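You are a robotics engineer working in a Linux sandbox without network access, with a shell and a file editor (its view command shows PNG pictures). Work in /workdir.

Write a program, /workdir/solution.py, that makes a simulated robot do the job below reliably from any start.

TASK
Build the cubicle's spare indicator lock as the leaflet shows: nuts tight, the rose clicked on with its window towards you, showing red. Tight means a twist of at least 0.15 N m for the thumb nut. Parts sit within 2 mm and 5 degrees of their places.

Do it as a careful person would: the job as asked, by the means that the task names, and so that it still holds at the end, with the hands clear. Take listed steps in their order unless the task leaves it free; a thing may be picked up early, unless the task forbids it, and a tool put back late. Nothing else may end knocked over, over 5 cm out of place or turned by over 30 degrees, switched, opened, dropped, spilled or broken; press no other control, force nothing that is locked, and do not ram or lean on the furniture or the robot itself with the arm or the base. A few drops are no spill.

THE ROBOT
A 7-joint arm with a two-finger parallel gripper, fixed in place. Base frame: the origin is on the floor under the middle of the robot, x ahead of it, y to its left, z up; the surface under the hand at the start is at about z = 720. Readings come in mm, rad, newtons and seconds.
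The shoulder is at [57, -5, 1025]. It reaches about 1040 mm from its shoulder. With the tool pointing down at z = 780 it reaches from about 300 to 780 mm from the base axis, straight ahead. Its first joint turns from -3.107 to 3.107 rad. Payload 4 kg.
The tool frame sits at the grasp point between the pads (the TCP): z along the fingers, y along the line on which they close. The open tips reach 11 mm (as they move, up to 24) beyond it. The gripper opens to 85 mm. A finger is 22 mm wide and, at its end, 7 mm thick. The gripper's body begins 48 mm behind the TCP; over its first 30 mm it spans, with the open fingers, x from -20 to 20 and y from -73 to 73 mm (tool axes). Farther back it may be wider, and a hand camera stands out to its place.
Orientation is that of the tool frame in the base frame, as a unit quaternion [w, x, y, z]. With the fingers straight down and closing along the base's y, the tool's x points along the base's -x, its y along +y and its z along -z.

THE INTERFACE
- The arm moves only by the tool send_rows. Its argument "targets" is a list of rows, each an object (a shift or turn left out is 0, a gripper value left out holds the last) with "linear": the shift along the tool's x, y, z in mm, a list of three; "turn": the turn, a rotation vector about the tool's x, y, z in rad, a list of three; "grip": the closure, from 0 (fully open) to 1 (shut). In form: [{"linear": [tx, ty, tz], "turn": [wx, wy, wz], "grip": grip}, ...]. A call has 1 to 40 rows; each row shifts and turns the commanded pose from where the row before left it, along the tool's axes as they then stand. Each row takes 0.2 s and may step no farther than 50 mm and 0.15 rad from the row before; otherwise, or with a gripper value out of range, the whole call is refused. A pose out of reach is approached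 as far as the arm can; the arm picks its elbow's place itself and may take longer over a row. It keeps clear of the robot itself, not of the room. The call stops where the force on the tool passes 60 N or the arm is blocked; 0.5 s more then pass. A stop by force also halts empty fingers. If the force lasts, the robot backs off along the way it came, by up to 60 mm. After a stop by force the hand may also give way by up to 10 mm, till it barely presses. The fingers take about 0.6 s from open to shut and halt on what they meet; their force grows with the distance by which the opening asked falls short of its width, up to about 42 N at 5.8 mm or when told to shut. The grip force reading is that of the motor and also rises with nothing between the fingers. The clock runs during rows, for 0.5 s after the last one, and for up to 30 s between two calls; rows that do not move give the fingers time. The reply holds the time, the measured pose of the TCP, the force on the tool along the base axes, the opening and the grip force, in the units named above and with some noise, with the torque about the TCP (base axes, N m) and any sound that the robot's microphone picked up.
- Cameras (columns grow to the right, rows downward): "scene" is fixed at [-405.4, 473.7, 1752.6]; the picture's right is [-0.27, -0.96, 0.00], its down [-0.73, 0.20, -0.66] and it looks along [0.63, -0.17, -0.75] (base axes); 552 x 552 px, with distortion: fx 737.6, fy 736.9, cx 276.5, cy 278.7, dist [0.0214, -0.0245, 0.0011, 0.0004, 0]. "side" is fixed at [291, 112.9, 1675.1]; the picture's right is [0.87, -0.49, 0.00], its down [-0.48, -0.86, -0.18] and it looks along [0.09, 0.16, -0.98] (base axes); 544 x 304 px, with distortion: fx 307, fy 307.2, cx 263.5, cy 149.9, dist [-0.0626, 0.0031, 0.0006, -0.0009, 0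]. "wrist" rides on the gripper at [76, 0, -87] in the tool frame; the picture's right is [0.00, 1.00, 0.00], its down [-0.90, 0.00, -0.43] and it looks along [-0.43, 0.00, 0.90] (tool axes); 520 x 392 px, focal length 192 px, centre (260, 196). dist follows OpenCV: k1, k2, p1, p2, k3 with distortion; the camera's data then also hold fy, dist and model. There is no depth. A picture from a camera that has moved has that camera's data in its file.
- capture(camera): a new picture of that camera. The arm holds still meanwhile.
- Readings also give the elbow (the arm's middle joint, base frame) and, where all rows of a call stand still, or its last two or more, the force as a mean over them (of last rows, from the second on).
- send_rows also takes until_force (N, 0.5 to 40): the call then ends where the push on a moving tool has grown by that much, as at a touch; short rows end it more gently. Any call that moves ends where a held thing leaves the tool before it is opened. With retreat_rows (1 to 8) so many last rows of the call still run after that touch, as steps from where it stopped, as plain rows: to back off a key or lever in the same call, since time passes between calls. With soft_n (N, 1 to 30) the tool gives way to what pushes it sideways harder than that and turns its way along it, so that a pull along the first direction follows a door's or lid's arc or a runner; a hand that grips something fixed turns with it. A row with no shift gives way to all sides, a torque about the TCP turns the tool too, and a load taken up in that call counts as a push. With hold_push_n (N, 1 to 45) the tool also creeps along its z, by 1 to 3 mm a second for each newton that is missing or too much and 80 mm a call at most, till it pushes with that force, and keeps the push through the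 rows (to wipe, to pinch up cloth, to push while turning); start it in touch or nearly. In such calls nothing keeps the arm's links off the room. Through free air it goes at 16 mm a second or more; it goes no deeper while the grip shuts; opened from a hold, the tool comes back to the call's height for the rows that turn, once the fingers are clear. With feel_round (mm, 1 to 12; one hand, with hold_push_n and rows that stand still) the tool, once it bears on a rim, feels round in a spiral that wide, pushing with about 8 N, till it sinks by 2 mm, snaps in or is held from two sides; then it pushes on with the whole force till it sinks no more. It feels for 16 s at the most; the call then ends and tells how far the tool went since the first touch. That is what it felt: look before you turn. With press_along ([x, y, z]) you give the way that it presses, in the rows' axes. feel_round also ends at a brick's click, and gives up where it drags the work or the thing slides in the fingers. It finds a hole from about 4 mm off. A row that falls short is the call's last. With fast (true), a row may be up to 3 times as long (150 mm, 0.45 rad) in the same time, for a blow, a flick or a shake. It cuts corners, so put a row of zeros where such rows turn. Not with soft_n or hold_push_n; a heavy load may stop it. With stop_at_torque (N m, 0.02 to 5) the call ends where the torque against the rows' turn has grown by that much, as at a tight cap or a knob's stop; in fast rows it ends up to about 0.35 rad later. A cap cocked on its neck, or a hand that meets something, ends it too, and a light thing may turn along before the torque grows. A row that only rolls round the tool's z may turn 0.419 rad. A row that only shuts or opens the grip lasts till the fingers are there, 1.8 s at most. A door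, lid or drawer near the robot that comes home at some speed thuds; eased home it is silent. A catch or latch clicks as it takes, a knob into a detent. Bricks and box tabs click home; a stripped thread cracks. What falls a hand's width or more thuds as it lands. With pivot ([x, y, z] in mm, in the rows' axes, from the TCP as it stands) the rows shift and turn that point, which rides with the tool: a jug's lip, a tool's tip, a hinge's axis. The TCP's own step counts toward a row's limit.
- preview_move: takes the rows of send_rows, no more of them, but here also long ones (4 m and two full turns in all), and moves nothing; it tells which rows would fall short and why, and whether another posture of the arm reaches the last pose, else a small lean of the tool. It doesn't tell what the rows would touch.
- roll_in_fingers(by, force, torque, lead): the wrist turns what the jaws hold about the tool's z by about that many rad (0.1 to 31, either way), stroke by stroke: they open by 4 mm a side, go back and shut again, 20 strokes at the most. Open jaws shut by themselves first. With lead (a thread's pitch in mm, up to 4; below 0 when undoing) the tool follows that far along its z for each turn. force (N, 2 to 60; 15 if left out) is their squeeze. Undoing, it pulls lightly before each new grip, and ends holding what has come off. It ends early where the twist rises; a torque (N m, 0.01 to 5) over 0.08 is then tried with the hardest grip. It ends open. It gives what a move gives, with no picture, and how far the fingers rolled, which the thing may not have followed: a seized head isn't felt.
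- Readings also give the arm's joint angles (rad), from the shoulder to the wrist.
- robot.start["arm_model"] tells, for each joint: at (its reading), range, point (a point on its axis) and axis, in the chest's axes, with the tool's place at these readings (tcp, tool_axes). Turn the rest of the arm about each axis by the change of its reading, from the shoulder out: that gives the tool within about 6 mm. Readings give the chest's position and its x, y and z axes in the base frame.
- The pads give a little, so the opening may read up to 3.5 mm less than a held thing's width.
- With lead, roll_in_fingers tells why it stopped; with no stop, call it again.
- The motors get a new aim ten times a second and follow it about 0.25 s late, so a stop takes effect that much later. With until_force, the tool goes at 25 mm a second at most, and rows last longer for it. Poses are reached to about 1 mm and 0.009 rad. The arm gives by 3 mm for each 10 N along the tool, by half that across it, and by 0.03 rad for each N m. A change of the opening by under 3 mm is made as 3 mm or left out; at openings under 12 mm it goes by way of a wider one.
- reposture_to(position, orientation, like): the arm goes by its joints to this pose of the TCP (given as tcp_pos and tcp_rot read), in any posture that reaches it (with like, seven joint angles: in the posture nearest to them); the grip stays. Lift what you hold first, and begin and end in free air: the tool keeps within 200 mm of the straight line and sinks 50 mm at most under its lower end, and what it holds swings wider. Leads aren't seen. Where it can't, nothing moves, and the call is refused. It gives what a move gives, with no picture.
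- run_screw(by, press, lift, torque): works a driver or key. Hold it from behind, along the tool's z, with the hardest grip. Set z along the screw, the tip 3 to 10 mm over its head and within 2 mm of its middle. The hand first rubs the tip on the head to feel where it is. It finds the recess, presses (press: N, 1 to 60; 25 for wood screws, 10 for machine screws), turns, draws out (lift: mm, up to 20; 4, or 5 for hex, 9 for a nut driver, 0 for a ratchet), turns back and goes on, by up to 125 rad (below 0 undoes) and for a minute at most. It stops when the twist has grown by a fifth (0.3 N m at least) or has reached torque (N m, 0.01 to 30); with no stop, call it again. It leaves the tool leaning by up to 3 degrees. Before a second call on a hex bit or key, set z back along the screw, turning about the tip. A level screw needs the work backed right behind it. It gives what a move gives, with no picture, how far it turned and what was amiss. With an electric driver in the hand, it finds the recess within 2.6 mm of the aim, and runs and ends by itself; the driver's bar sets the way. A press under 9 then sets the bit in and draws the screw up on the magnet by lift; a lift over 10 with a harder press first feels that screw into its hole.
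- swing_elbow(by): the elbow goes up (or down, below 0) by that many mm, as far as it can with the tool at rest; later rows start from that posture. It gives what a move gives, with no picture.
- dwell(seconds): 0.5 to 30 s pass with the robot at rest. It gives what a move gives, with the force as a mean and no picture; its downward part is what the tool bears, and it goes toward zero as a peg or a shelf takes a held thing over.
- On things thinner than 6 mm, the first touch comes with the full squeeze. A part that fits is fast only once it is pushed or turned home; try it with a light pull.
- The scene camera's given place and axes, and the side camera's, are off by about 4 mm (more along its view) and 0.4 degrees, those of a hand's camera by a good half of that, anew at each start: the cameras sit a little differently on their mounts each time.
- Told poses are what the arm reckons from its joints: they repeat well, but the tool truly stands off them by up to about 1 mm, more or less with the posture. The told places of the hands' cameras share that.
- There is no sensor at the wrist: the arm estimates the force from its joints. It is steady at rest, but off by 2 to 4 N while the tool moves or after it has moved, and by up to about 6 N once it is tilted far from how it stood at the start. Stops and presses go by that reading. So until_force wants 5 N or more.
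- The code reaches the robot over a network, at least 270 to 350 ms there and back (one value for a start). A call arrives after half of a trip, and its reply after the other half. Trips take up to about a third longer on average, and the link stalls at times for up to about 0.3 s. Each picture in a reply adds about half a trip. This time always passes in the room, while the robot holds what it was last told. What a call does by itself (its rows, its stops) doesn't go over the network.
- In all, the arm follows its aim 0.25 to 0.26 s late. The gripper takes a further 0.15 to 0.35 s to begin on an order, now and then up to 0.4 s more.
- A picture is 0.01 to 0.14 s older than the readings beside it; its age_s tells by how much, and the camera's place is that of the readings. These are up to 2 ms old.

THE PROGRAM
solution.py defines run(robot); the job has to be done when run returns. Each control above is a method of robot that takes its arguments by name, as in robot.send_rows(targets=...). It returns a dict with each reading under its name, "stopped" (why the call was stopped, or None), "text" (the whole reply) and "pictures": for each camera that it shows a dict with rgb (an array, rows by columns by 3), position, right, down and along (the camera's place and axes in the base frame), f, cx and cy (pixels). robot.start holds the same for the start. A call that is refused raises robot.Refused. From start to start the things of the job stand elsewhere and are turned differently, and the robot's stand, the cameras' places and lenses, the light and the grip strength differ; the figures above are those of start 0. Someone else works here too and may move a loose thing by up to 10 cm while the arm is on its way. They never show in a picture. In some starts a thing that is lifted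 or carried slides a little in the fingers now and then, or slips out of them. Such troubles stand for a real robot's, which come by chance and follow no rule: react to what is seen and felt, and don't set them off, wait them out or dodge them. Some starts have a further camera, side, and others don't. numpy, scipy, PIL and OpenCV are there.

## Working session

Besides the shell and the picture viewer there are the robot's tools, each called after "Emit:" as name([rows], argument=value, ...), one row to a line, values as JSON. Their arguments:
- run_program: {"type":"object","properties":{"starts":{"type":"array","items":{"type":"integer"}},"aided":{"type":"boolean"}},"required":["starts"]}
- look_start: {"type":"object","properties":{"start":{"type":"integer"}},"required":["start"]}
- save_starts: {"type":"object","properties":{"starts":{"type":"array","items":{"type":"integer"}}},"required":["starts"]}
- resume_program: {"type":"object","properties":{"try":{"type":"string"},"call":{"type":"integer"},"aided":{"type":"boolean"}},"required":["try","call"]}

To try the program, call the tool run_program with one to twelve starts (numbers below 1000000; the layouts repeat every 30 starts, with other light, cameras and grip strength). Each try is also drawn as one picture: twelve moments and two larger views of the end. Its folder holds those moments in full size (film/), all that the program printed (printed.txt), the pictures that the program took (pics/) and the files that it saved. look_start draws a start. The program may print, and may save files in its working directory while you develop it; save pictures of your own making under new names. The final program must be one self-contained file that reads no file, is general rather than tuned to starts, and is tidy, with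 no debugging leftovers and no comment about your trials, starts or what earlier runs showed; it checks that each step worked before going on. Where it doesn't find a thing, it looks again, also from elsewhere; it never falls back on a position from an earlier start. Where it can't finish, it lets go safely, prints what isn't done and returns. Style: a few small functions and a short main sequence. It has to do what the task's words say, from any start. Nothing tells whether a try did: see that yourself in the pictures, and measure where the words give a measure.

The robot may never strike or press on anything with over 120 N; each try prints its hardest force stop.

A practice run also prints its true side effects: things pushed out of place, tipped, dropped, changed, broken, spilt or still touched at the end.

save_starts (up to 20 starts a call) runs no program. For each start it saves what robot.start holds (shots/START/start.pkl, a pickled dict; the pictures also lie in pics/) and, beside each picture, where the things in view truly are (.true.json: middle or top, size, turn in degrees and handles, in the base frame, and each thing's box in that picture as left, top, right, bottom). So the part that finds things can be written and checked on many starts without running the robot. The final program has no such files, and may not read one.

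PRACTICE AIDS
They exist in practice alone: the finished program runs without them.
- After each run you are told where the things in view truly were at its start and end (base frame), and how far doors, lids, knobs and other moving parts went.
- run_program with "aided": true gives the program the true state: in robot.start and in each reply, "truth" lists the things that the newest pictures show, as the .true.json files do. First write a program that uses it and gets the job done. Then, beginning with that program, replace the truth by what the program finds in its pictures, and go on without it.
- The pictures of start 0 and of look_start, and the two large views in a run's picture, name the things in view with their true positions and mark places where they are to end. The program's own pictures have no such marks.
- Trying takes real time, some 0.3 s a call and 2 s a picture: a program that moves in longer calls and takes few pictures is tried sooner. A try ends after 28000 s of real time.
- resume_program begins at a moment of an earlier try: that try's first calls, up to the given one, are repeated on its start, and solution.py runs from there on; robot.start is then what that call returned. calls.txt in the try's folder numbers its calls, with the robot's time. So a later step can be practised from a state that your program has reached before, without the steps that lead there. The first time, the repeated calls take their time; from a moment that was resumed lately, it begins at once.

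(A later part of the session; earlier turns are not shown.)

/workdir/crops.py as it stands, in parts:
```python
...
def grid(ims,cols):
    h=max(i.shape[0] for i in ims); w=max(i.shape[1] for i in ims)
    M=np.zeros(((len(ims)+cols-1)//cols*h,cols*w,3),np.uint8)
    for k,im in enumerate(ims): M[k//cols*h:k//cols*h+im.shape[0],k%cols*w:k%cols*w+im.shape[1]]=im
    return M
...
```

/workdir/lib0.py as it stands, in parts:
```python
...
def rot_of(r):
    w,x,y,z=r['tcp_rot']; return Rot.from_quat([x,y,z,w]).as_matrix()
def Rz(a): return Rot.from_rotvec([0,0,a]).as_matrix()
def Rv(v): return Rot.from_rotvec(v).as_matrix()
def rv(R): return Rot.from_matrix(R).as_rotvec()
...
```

View /workdir/v/a.png

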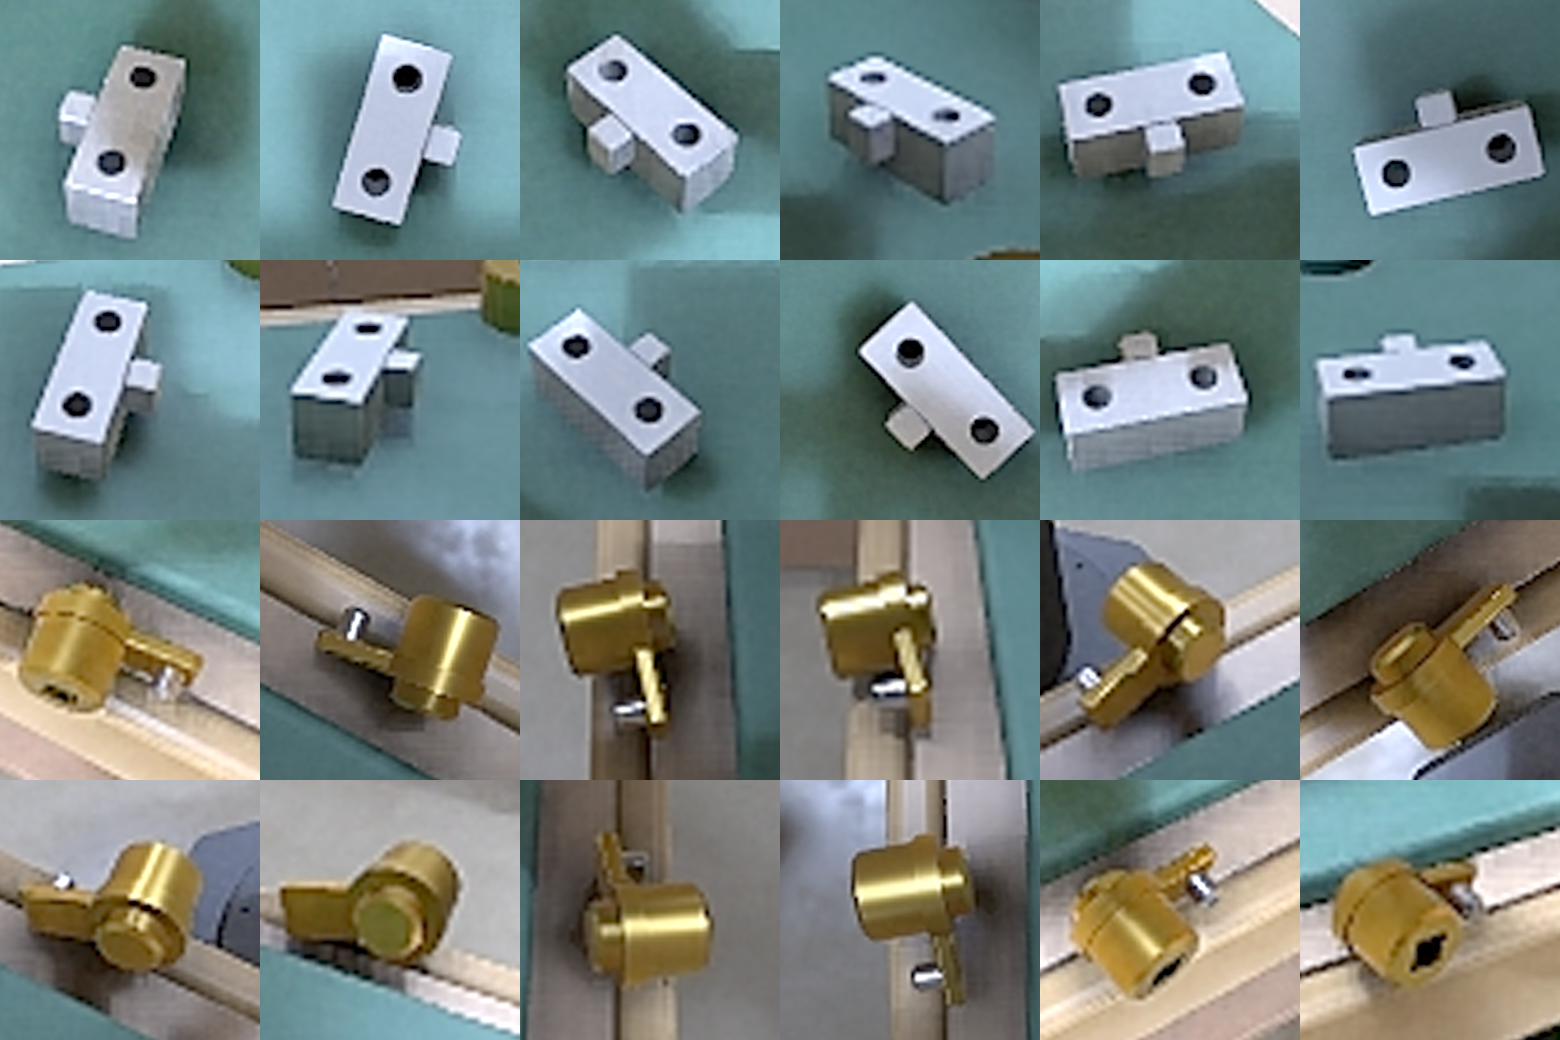

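View /workdir/v/b.png

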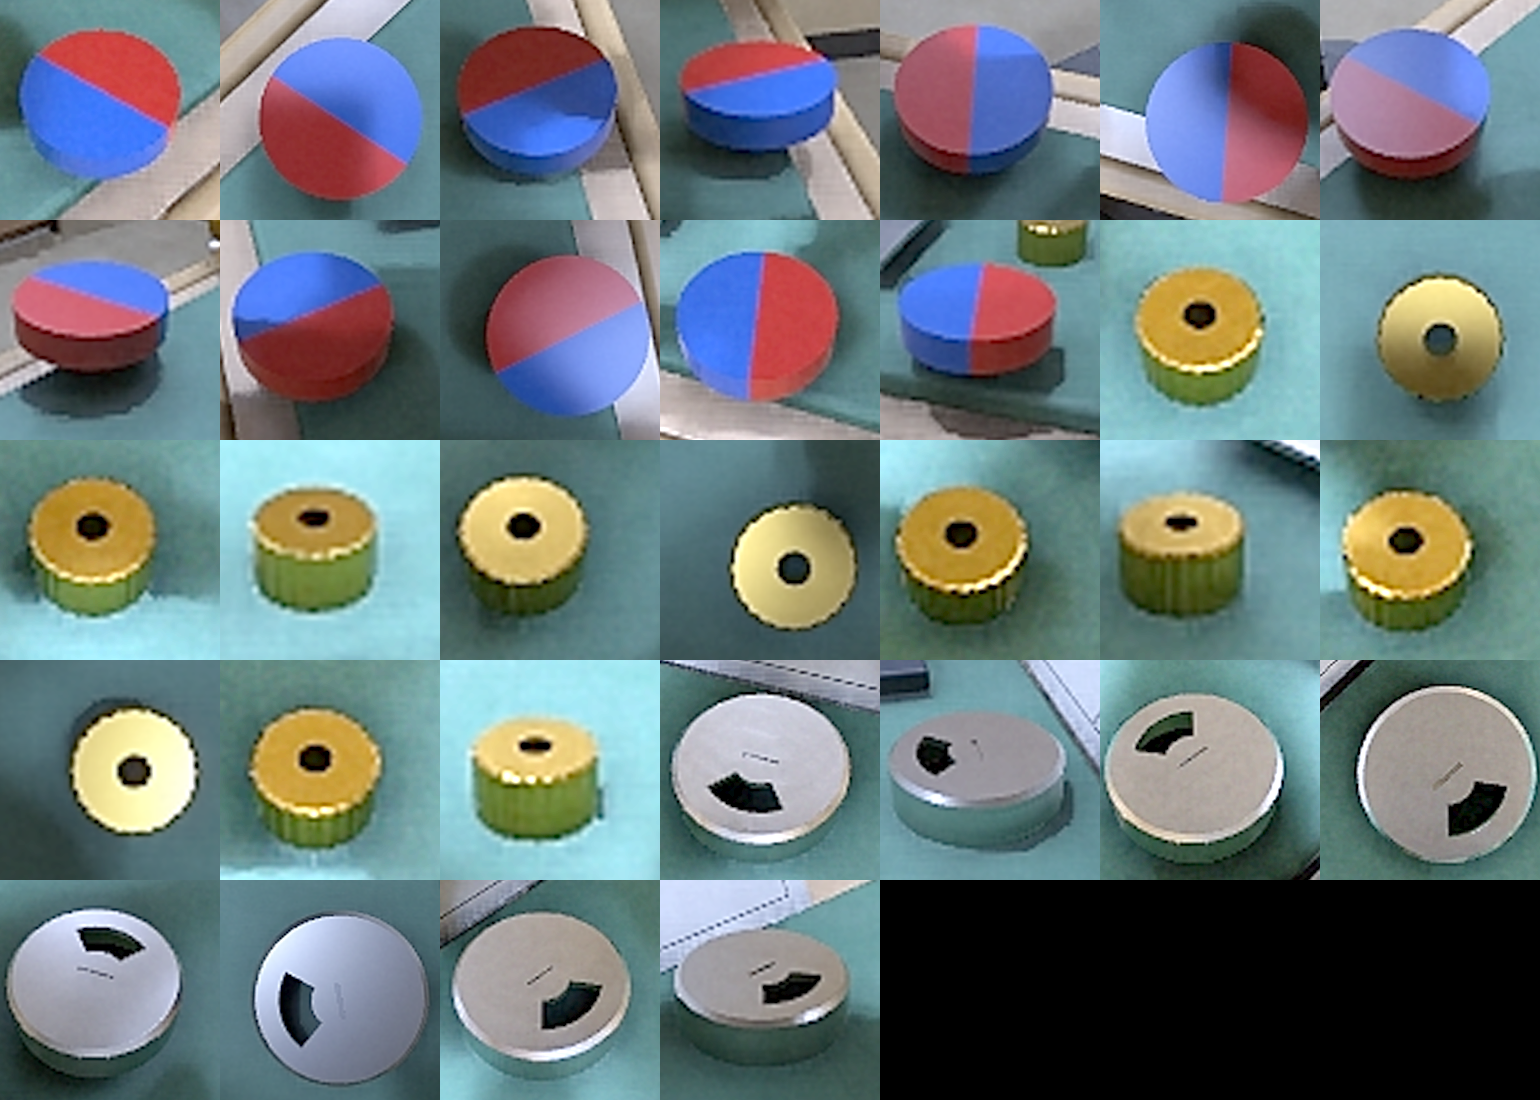

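View /workdir/v/c.png

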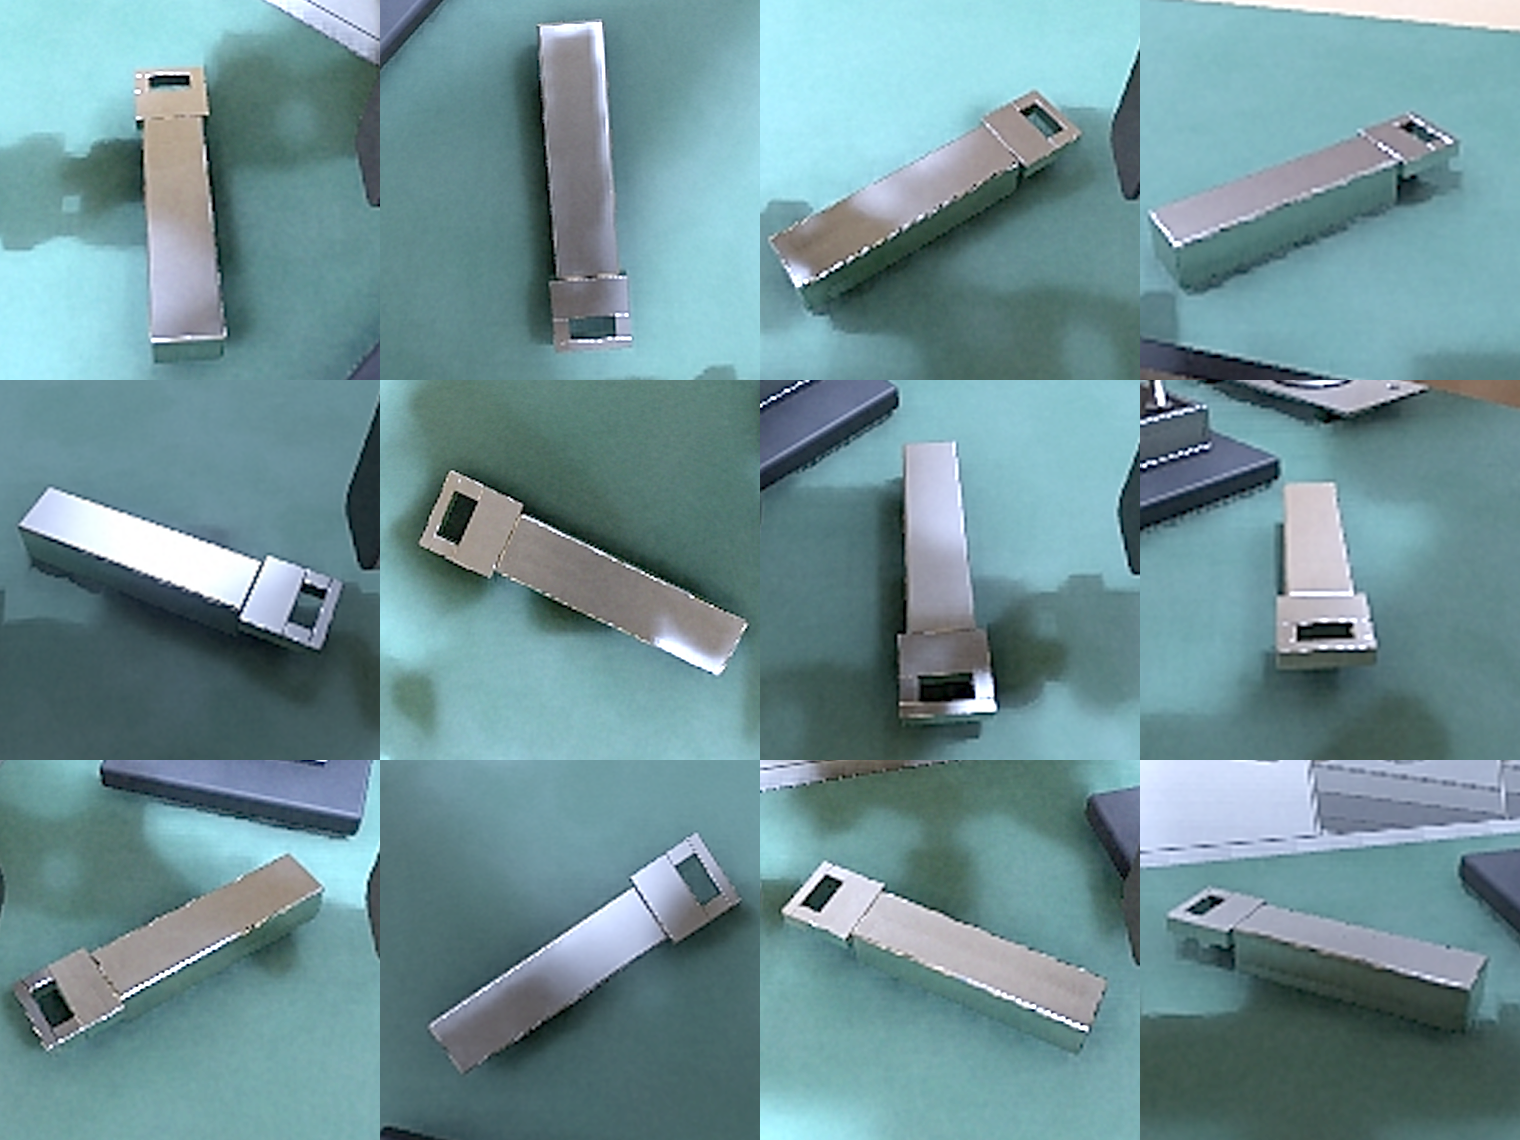

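View /workdir/v/d.png

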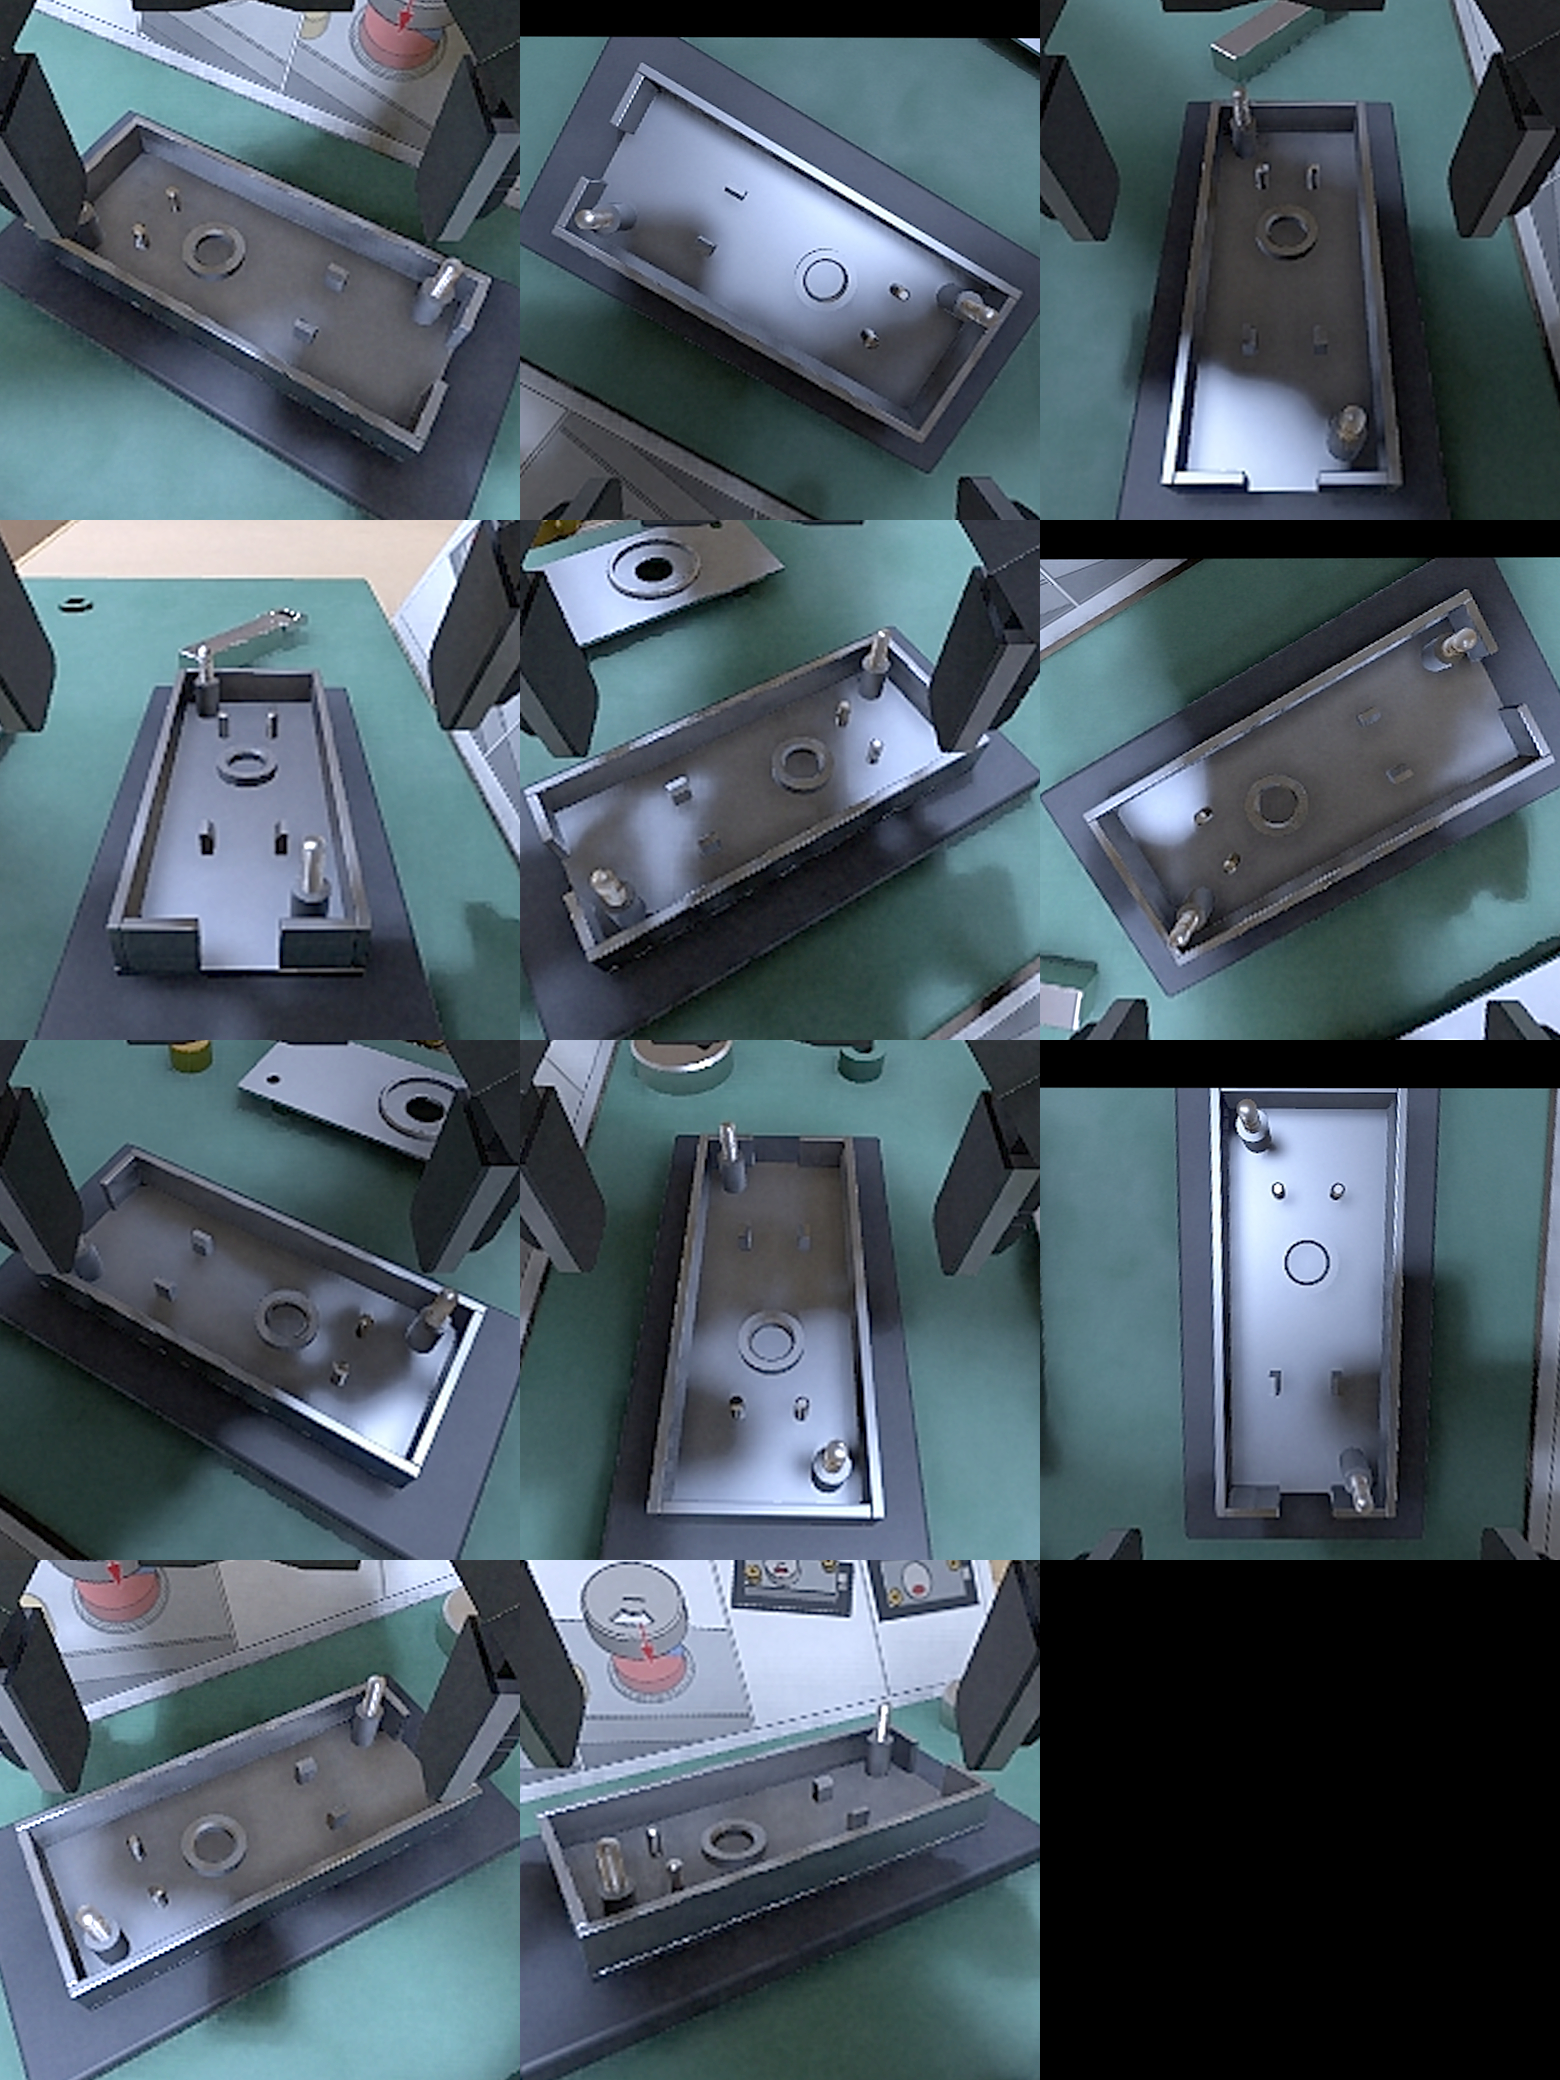

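```bash
cd /workdir; cat > eng0.py <<'E'
import numpy as np, cv2, pickle
from scipy.spatial.transform import Rotation as Rot
from scipy.optimize import least_squares
from lib0 import Rz,Rv,rv,rot_of
def T(R=np.eye(3),p=(0,0,0)):
    M=np.eye(4); M[:3,:3]=R; M[:3,3]=p; return M
def D(x): return T(Rv(x[3:6]),x[:3])
inv=np.linalg.inv
def app(M,P): return P@M[:3,:3].T+M[:3,3]
class Shape:
    def __init__(s,counts=None):
        s.boxes=[];s.cyls=[];s.P=[];s.T=[];s.counts=counts;s.made=[]
    def n(s,L):
        n=s.counts[len(s.made)] if s.counts else max(2,int(L/1.3)); s.made.append(n); return (np.arange(n)+.5)/n
    def line(s,a,b):
        a,b=np.array(a,float),np.array(b,float); L=np.linalg.norm(b-a); t=s.n(L)
        t=t*(1-1/max(L,2))+.5/max(L,2)
        s.P.append(a+t[:,None]*(b-a)); s.T.append(np.tile((b-a)/L,(len(t),1))); return s
    def arc(s,x,y,r,z,a0=0,a1=2*np.pi):
        a=a0+(a1-a0)*s.n(r*(a1-a0)); c,n=np.cos(a),np.sin(a)
        s.P.append(np.c_[x+r*c,y+r*n,z+0*a]); s.T.append(np.c_[-n,c,0*a]); return s
    def rect(s,x0,x1,y0,y1,z):
        c=[(x0,y0,z),(x1,y0,z),(x1,y1,z),(x0,y1,z)]
        for i in range(4): s.line(c[i],c[i-1])
        return s
    def box(s,x0,x1,y0,y1,z0,z1,edges=True):
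        s.boxes.append([[x0,y0,z0],[x1,y1,z1]])
        if edges:
            s.rect(x0,x1,y0,y1,z0).rect(x0,x1,y0,y1,z1)
            for x in(x0,x1):
                for y in(y0,y1): s.line((x,y,z0),(x,y,z1))
        return s
    def cyl(s,x,y,r,z0,z1,ends=(1,1)):
        s.cyls.append((x,y,r,z0,z1,s.n(z1-z0)))
        if ends[0]: s.arc(x,y,r,z0)
        if ends[1]: s.arc(x,y,r,z1)
        return s
    def samples(s,eye):
        P=list(s.P);Tn=list(s.T)
        for x,y,r,z0,z1,t in s.cyls:
            d=eye[:2]-[x,y]; a=np.arctan2(d[1],d[0]); b=np.arccos(min(1,r/np.linalg.norm(d)))
            for k in (a+b,a-b):
                P.append(np.c_[0*t+x+r*np.cos(k),0*t+y+r*np.sin(k),z0+t*(z1-z0)]); Tn.append(np.tile([0,0,1.],(len(t),1)))
        return np.vstack(P),np.vstack(Tn)
    def hidden(s,P,eye,e=0.06):
        d=eye-P; d=np.where(abs(d)<1e-9,1e-9,d); h=np.zeros(len(P),bool)
        for lo,hi in s.boxes:
            a=(np.array(lo)+e-P)/d; b=(np.array(hi)-e-P)/d
            h|=np.maximum(np.minimum(a,b).max(1),0)<np.minimum(np.maximum(a,b).min(1),1)
        for x,y,r,z0,z1,_ in s.cyls:
            q=P[:,:2]-[x,y]; A=(d[:,:2]**2).sum(1); Bq=(q*d[:,:2]).sum(1); disc=Bq**2-A*((q**2).sum(1)-(r-e)**2)
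            w=np.sqrt(disc.clip(0)); a=(z0+e-P[:,2])/d[:,2]; b=(z1-e-P[:,2])/d[:,2]
            h|=np.maximum(np.maximum((-Bq-w)/A,np.minimum(a,b)),0)<np.minimum(np.minimum((-Bq+w)/A,np.maximum(a,b)),1)
        return h
class View:
    def __init__(s,r):
        p=r['pictures']['wrist']; s.rgb=p['rgb']; s.f=p['f']; s.c=np.array([p['cx'],p['cy']])-.5; s.tag=r.get('tag')
        R=np.c_[p['right'],p['down'],p['along']]; s.cam=T(Rot.from_matrix(R).as_matrix(),p['position']); s.tool=T(rot_of(r),r['tcp_pos']); s.gap=r['finger_gap']
        im=np.sqrt(s.rgb.astype(np.float32)+4); im=cv2.GaussianBlur(im,(0,0),0.6)
        s.g=np.dstack([cv2.Scharr(im,-1,1,0),cv2.Scharr(im,-1,0,1)])/32
    def proj(s,Pc,f=1): return s.c+s.f*f*Pc[:,:2]/Pc[:,2:]
    def measure(s,uv,n,sig):
        k=np.arange(-np.ceil(2.5*sig),np.ceil(2.5*sig)+.1,.25); t=n[:,::-1]*[1,-1]
        q=(uv[:,None]+k[None,:,None]*n[:,None]); g=0
        for o in(-.7,.7):
            qq=(q+o*t[:,None]).astype(np.float32)
            gx=cv2.remap(s.g[...,:3],qq,None,cv2.INTER_CUBIC); gy=cv2.remap(s.g[...,3:],qq,None,cv2.INTER_CUBIC)
            g=g+(gx*n[:,None,:1]+gy*n[:,None,1:])/2
        m=np.linalg.norm(g,axis=2); pk=np.zeros_like(m,bool); pk[:,1:-1]=(m[:,1:-1]>=m[:,:-2])&(m[:,1:-1]>m[:,2:])
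        sat=m**2/(m**2+.35**2); sc=pk*sat*np.exp(-k**2/(2*sig**2)); i=sc.argmax(1).clip(1,len(k)-2); j=np.arange(len(uv))
        a,b,c=m[j,i-1],m[j,i],m[j,i+1]
        return k[i]+.25*(.5*(a-c)/np.minimum(a-2*b+c,-1e-6)).clip(-1,1), sat[j,i]*pk[j,i]
def fingers(gap):
    s=Shape()
    for g in(1,-1):
        y=sorted([g*(gap/2-1),g*(gap/2+10)]); s.box(-13,13,*y,-30,13,False)
        y=sorted([g*(gap/2-8),g*(gap/2+40)]); s.box(-22,22,*y,-70,-24,False)
    return s.box(-35,35,-45,45,-140,-50,False)
def observe(v,cam,shape,M,sig,f=1):
    C=inv(cam)@M; eye=inv(C)[:3,3]; P,Tn=shape.samples(eye); Pc=app(C,P); uv=v.proj(Pc,f); t=v.proj(Pc+Tn@C[:3,:3].T*.1,f)-uv
    n=t[:,::-1]*[1,-1]/(np.linalg.norm(t,axis=1,keepdims=True)+1e-9)
    ok=~shape.hidden(P,eye)&(Pc[:,2]>20)&(uv>4).all(1)&(uv<[515,387]).all(1)&~fingers(v.gap).hidden(app(inv(v.tool)@M,P),(inv(v.tool)@cam)[:3,3])
    if not ok.any(): return ok,uv[ok],n[ok],np.zeros(0),np.zeros(0)
    d,w=v.measure(uv[ok],n[ok],sig)
    return ok,uv[ok],n[ok],d,w
def draw(v,cam,shape,M,scale=5,pad=6,f=1,size=None):
    ok,uv,n,d,w=observe(v,cam,shape,M,1,f)
    if not len(uv): return np.zeros((10,10,3),np.uint8)
    lo=(uv.min(0)-pad).astype(int).clip(0); hi=(uv.max(0)+pad).astype(int)
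    im=v.rgb[lo[1]:hi[1],lo[0]:hi[0],::-1]
    if size: scale=size/max(im.shape[:2])
    im=(255*(im/max(60,np.percentile(im,99.5))).clip(0,1)**.7).astype(np.uint8)
    im=cv2.resize(im,None,fx=scale,fy=scale,interpolation=cv2.INTER_CUBIC)
    for q,dd,ww in zip(uv,d,w):
        cv2.circle(im,tuple((((q-lo+.5)*scale-.5)*16).astype(int)),16,(0,255,0) if abs(dd)<.7 and ww>.3 else (0,0,255),-1,cv2.LINE_AA,4)
    return im
def bundle(items,he0=np.zeros(7),sigs=(4,3,2,2,1.5,1,1,.8),free_he=True,dimsig=1.5,perview=0):
    """items: list of dict(make,dims(dict),M,views,free)"""
    he=he0.copy()
    for it in items:
        it.setdefault('d0',dict(it['dims'])); it.setdefault('pv',np.zeros((len(it['views']),3)))
    for sig in sigs:
        nx=7+sum(6+len(it['dims'])+3*len(it['views']) for it in items); H=np.zeros((nx,nx)); g=np.zeros(nx); o=7; res=[]
        for it in items:
            sh=it['make'](Shape(),**it['dims']); keys=list(it['dims'])
            shs=[it['make'](Shape(sh.made),**{**it['dims'],k:it['dims'][k]+.01}) for k in keys]
            for iv,v in enumerate(it['views']):
                cam=T(p=it['pv'][iv])@v.cam@D(he); ok,uv,n,d,w=observe(v,cam,sh,it['M'],sig,1+he[6])
                if not ok.any(): continue
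                def pr(sh,M,cam,f):
                    C=inv(cam)@M; return ((v.proj(app(C,sh.samples(inv(C)[:3,3])[0][ok]),f)-uv)*n).sum(1)
                E=np.eye(6)*1e-4; f=1+he[6]
                J=[pr(sh,it['M'],cam@D(e),f)/1e-4 for e in E]+[pr(sh,it['M'],cam,f+1e-4)/1e-4]+[pr(sh,it['M']@D(e),cam,f)/1e-4 for e in E]+[pr(q,it['M'],cam,f)/.01 for q in shs]+[pr(sh,it['M'],T(p=e[:3])@cam,f)/1e-4 for e in E[:3]]
                J=np.array(J).T; w=w/(1+(d/(.6*sig))**2)**2; idx=np.r_[0:7,o:o+6+len(keys),o+6+len(keys)+3*iv+np.arange(3)]
                H[np.ix_(idx,idx)]+=J.T@(J*w[:,None]); g[idx]+=J.T@(w*d); res.append((w*d*d).sum()/w.sum())
            pw=np.r_[np.full(3,1e-2),np.full(3,1.)]*np.where(it.get('free',[1]*6),1,1e12)
            H[o+np.arange(6),o+np.arange(6)]+=pw
            for i,k in enumerate(keys):
                w=1/dimsig**2 if sig<=2 else 1e6
                H[o+6+i,o+6+i]+=w; g[o+6+i]+=w*(it['d0'][k]-it['dims'][k])*(sig<=2)
            k=o+6+len(keys)+np.arange(3*len(it['views'])); w=1/perview**2 if perview else 1e9
            H[k,k]+=w; g[k]-=w*it['pv'].ravel()
            it['o']=o; o+=6+len(keys)+3*len(it['views'])
        pw=np.r_[np.full(3,1/4.),np.full(3,1/.005**2),1/.003**2]*np.where(free_he,1,1e9); H[np.arange(7),np.arange(7)]+=pw; g[:7]-=pw*he*free_he
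        x=np.linalg.solve(H,g); M=D(he)@D(x); he=np.r_[M[:3,3],rv(M[:3,:3]),he[6]+x[6]]
        for it in items:
            o=it['o']; it['M']=it['M']@D(x[o:o+6])
            for i,k in enumerate(it['dims']): it['dims'][k]+=x[o+6+i]
            it['pv']+=x[o+6+len(it['dims']):][:3*len(it['views'])].reshape(-1,3)
    print('rms',np.sqrt(np.nanmean(res)).round(3),'he',he[:3].round(2),np.degrees(he[3:6]).round(3),he[6].round(4))
    return he
E
cat > geo.py <<'E'
from eng0 import *
from crops import grid
def block(s,w,l,h,nx,nw,nz0,nz1,hy,hr,hx):
    s.box(-w,w,-l,l,0,h).box(w-.2,nx,-nw,nw,nz0,nz1); return s.arc(hx,hy,hr,h).arc(hx,-hy,hr,h)
def nut(s,r,h,hr): return s.cyl(0,0,r,0,h).arc(0,0,hr,h)
def disc(s,r,z0,h): return s.cyl(0,0,r,z0,h).line((-r,0,h),(r,0,h))
def rose(s,r,h,r2,h2,w0,w1,wa):
    a=np.radians(wa*3); s.cyl(0,0,r,0,h2).cyl(0,0,r2,h2,h,(0,1)); c=-np.pi/2
    s.arc(0,0,w0,h,c-a,c+a).arc(0,0,w1,h,c-a,c+a)
    for k in(c-a,c+a): s.line((w0*np.cos(k),w0*np.sin(k),h),(w1*np.cos(k),w1*np.sin(k),h))
    return s
def bar(s,x1,x0,xh,w,h,hw,hz0,hz1,s0,s1,sw):
    return s.box(x0,x1,-w,w,0,h).box(xh,x0,-hw,hw,hz0,hz1).rect(s0,s1,-sw,sw,hz1)
def cover(s,l,w,t,cx,r0,r1,r2,h,sx,sy,sr):
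    return s.box(-l,l,-w,w,0,t).cyl(cx,0,r2,t,h).arc(cx,0,r1,h).arc(cx,0,r0,t).arc(sx,sy,sr,t).arc(-sx,-sy,sr,t)
def hub(s,jr,jh,cr,ch,r,h,ax,aw,az0,az1,px,pr,ph,q):
    return s.cyl(0,0,jr,0,jh).cyl(0,0,cr,jh,ch).cyl(0,0,r,ch,h).box(7,ax,-aw,aw,az0,az1).cyl(px,0,pr,az1,ph).rect(-q,q,-q,q,h)
def case(s,bl,bw,bh,l,w,t,fl,h,gw,rx,r0,r1,rh,px,py,pr,ph,sx,sy,sr,sh,tr,th,g0,g1,gy0,gy1,gh):
    s.box(-bl,bl,-bw,bw,0,bh).box(-l,l,-w,w,bh,fl,False)
    for b in [(-l,l,-w,-w+t),(-l,l,w-t,w),(-l,-l+t,-w,w),(l-t,l,-w,-gw),(l-t,l,gw,w)]: s.box(*b,bh,h,False)
    o=[(l,gw),(l,w),(-l,w),(-l,-w),(l,-w),(l,-gw),(l-t,-gw),(l-t,-w+t),(-l+t,-w+t),(-l+t,w-t),(l-t,w-t),(l-t,gw)]
    for i in range(12): s.line((*o[i],h),(*o[i-1],h)).line((*o[i],bh if i in(1,2,3,4) else fl),(*o[i],h))
    for i in range(7,12): s.line((*o[i],fl),(*o[i-1],fl))
    s.rect(-l,l,-w,w,bh)
    s.cyl(rx,0,r1,fl,rh).arc(rx,0,r0,rh)
    for g in(1,-1):
        s.cyl(px,g*py,pr,fl,ph).cyl(g*sx,g*sy,sr,fl,sh).cyl(g*sx,g*sy,tr,sh,th,(0,0)).box(g0,g1,*sorted([g*gy0,g*gy1]),fl,gh)
    return s
DIM=dict(block=dict(w=6,l=15,h=13,nx=12,nw=3,nz0=4,nz1=11,hy=9,hr=2.2,hx=0),nut=dict(r=10,h=12,hr=2.7),disc=dict(r=17,z0=10,h=18),
 rose=dict(r=24,h=14,r2=22.5,h2=12.5,w0=8,w1=16,wa=12),bar=dict(x1=41,x0=-23,xh=-41,w=8,h=13.5,hw=10,hz0=8.5,hz1=13.5,s0=-38,s1=-32,sw=6),
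 cover=dict(l=65,w=28,t=2,cx=-15,r0=8.5,r1=18,r2=21,h=5,sx=53,sy=16,sr=3.3),
 hub=dict(jr=6,jh=4,cr=9,ch=7,r=8,h=19,ax=21,aw=4.5,az0=4,az1=7,px=16,pr=2.2,ph=12,q=3),
 case=dict(bl=85,bw=43,bh=10,l=65,w=28,t=3,fl=12,h=27,gw=8.5,rx=-15,r0=6.5,r1=10,rh=15,px=-36,py=9,pr=2,ph=20,sx=53,sy=16,sr=5,sh=27,tr=3,th=42,g0=21,g1=27,gy0=8.5,gy1=11.5,gh=18))
def show(it):
    print(it['name'],it['M'][:3,3].round(2),np.degrees(rv(it['M'][:3,:3])).round(2),{k:round(float(x),2) for k,x in it['dims'].items()})
if __name__=='__main__':
    V=[View(r) for r in pickle.load(open('runs/006_start6/log.pkl','rb'))]
    y=lambda a,p,off=0:T(Rz(np.radians(a)),p)@T(p=(off,0,0))
    M=dict(block=y(109,(247,411,729),-3),nut=y(0,(448,255,729)),disc=y(58,(401,210,729)),rose=y(-47,(593,336,729)),bar=y(-86,(352,506,729)),cover=y(-45,(368,318,737)),case=y(-45,(456.3,406.5,729)))
    items=[dict(name=k,make=globals()[k],dims=dict(DIM[k]),M=M[k],views=[v for v in V if v.tag==k],free=[1,1,1,0,0,k!='nut']) for k in M]
    he=bundle([it for it in items if it['name'] in('nut','block','cover','disc')],sigs=(5,4,3,3,2,1.5,1,1,.8))
    he=bundle(items,he,sigs=(4,3,3,2,2,2,1.5,1.5,1,1,.8,.8))
    for it in items: show(it)
    pickle.dump((he,[{k:x for k,x in it.items() if k not in('views','make')} for it in items]),open('fit6.pkl','wb'))
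    ims=[draw(v,v.cam@D(he),it['make'](Shape(),**it['dims']),it['M'],size=380,f=1+he[6]) for it in items[:5] for v in it['views'][1:8:2]]
    cv2.imwrite('v/a.png',grid(ims,4)[:])
    ims=[draw(v,v.cam@D(he),it['make'](Shape(),**it['dims']),it['M'],size=760,f=1+he[6]) for it in items[5:] for v in it['views'][3:5]]
    cv2.imwrite('v/b.png',grid(ims,2))
E
time python3 geo.py
```

```text
Traceback (most recent call last):
  File "/workdir/geo.py", line 37, in <module>
    V=[View(r) for r in pickle.load(open('runs/006_start6/log.pkl','rb'))]
       ~~~~^^^
  File "/workdir/eng0.py", line 58, in __init__
    R=np.c_[p['right'],p['down'],p['along']]; s.cam=T(Rot.from_matrix(R).as_matrix(),p['position']); s.tool=T(rot_of(r),r['tcp_pos']); s.gap=r['finger_gap']
                                                                                                              ~~~~~~^^^
  File "/workdir/lib0.py", line 4, in rot_of
    w,x,y,z=r['tcp_rot']; return Rot.from_quat([x,y,z,w]).as_matrix()
            ~^^^^^^^^^^^
KeyError: 'tcp_rot'

real	0m1.777s
user	0m0.755s
sys	0m1.097s
```

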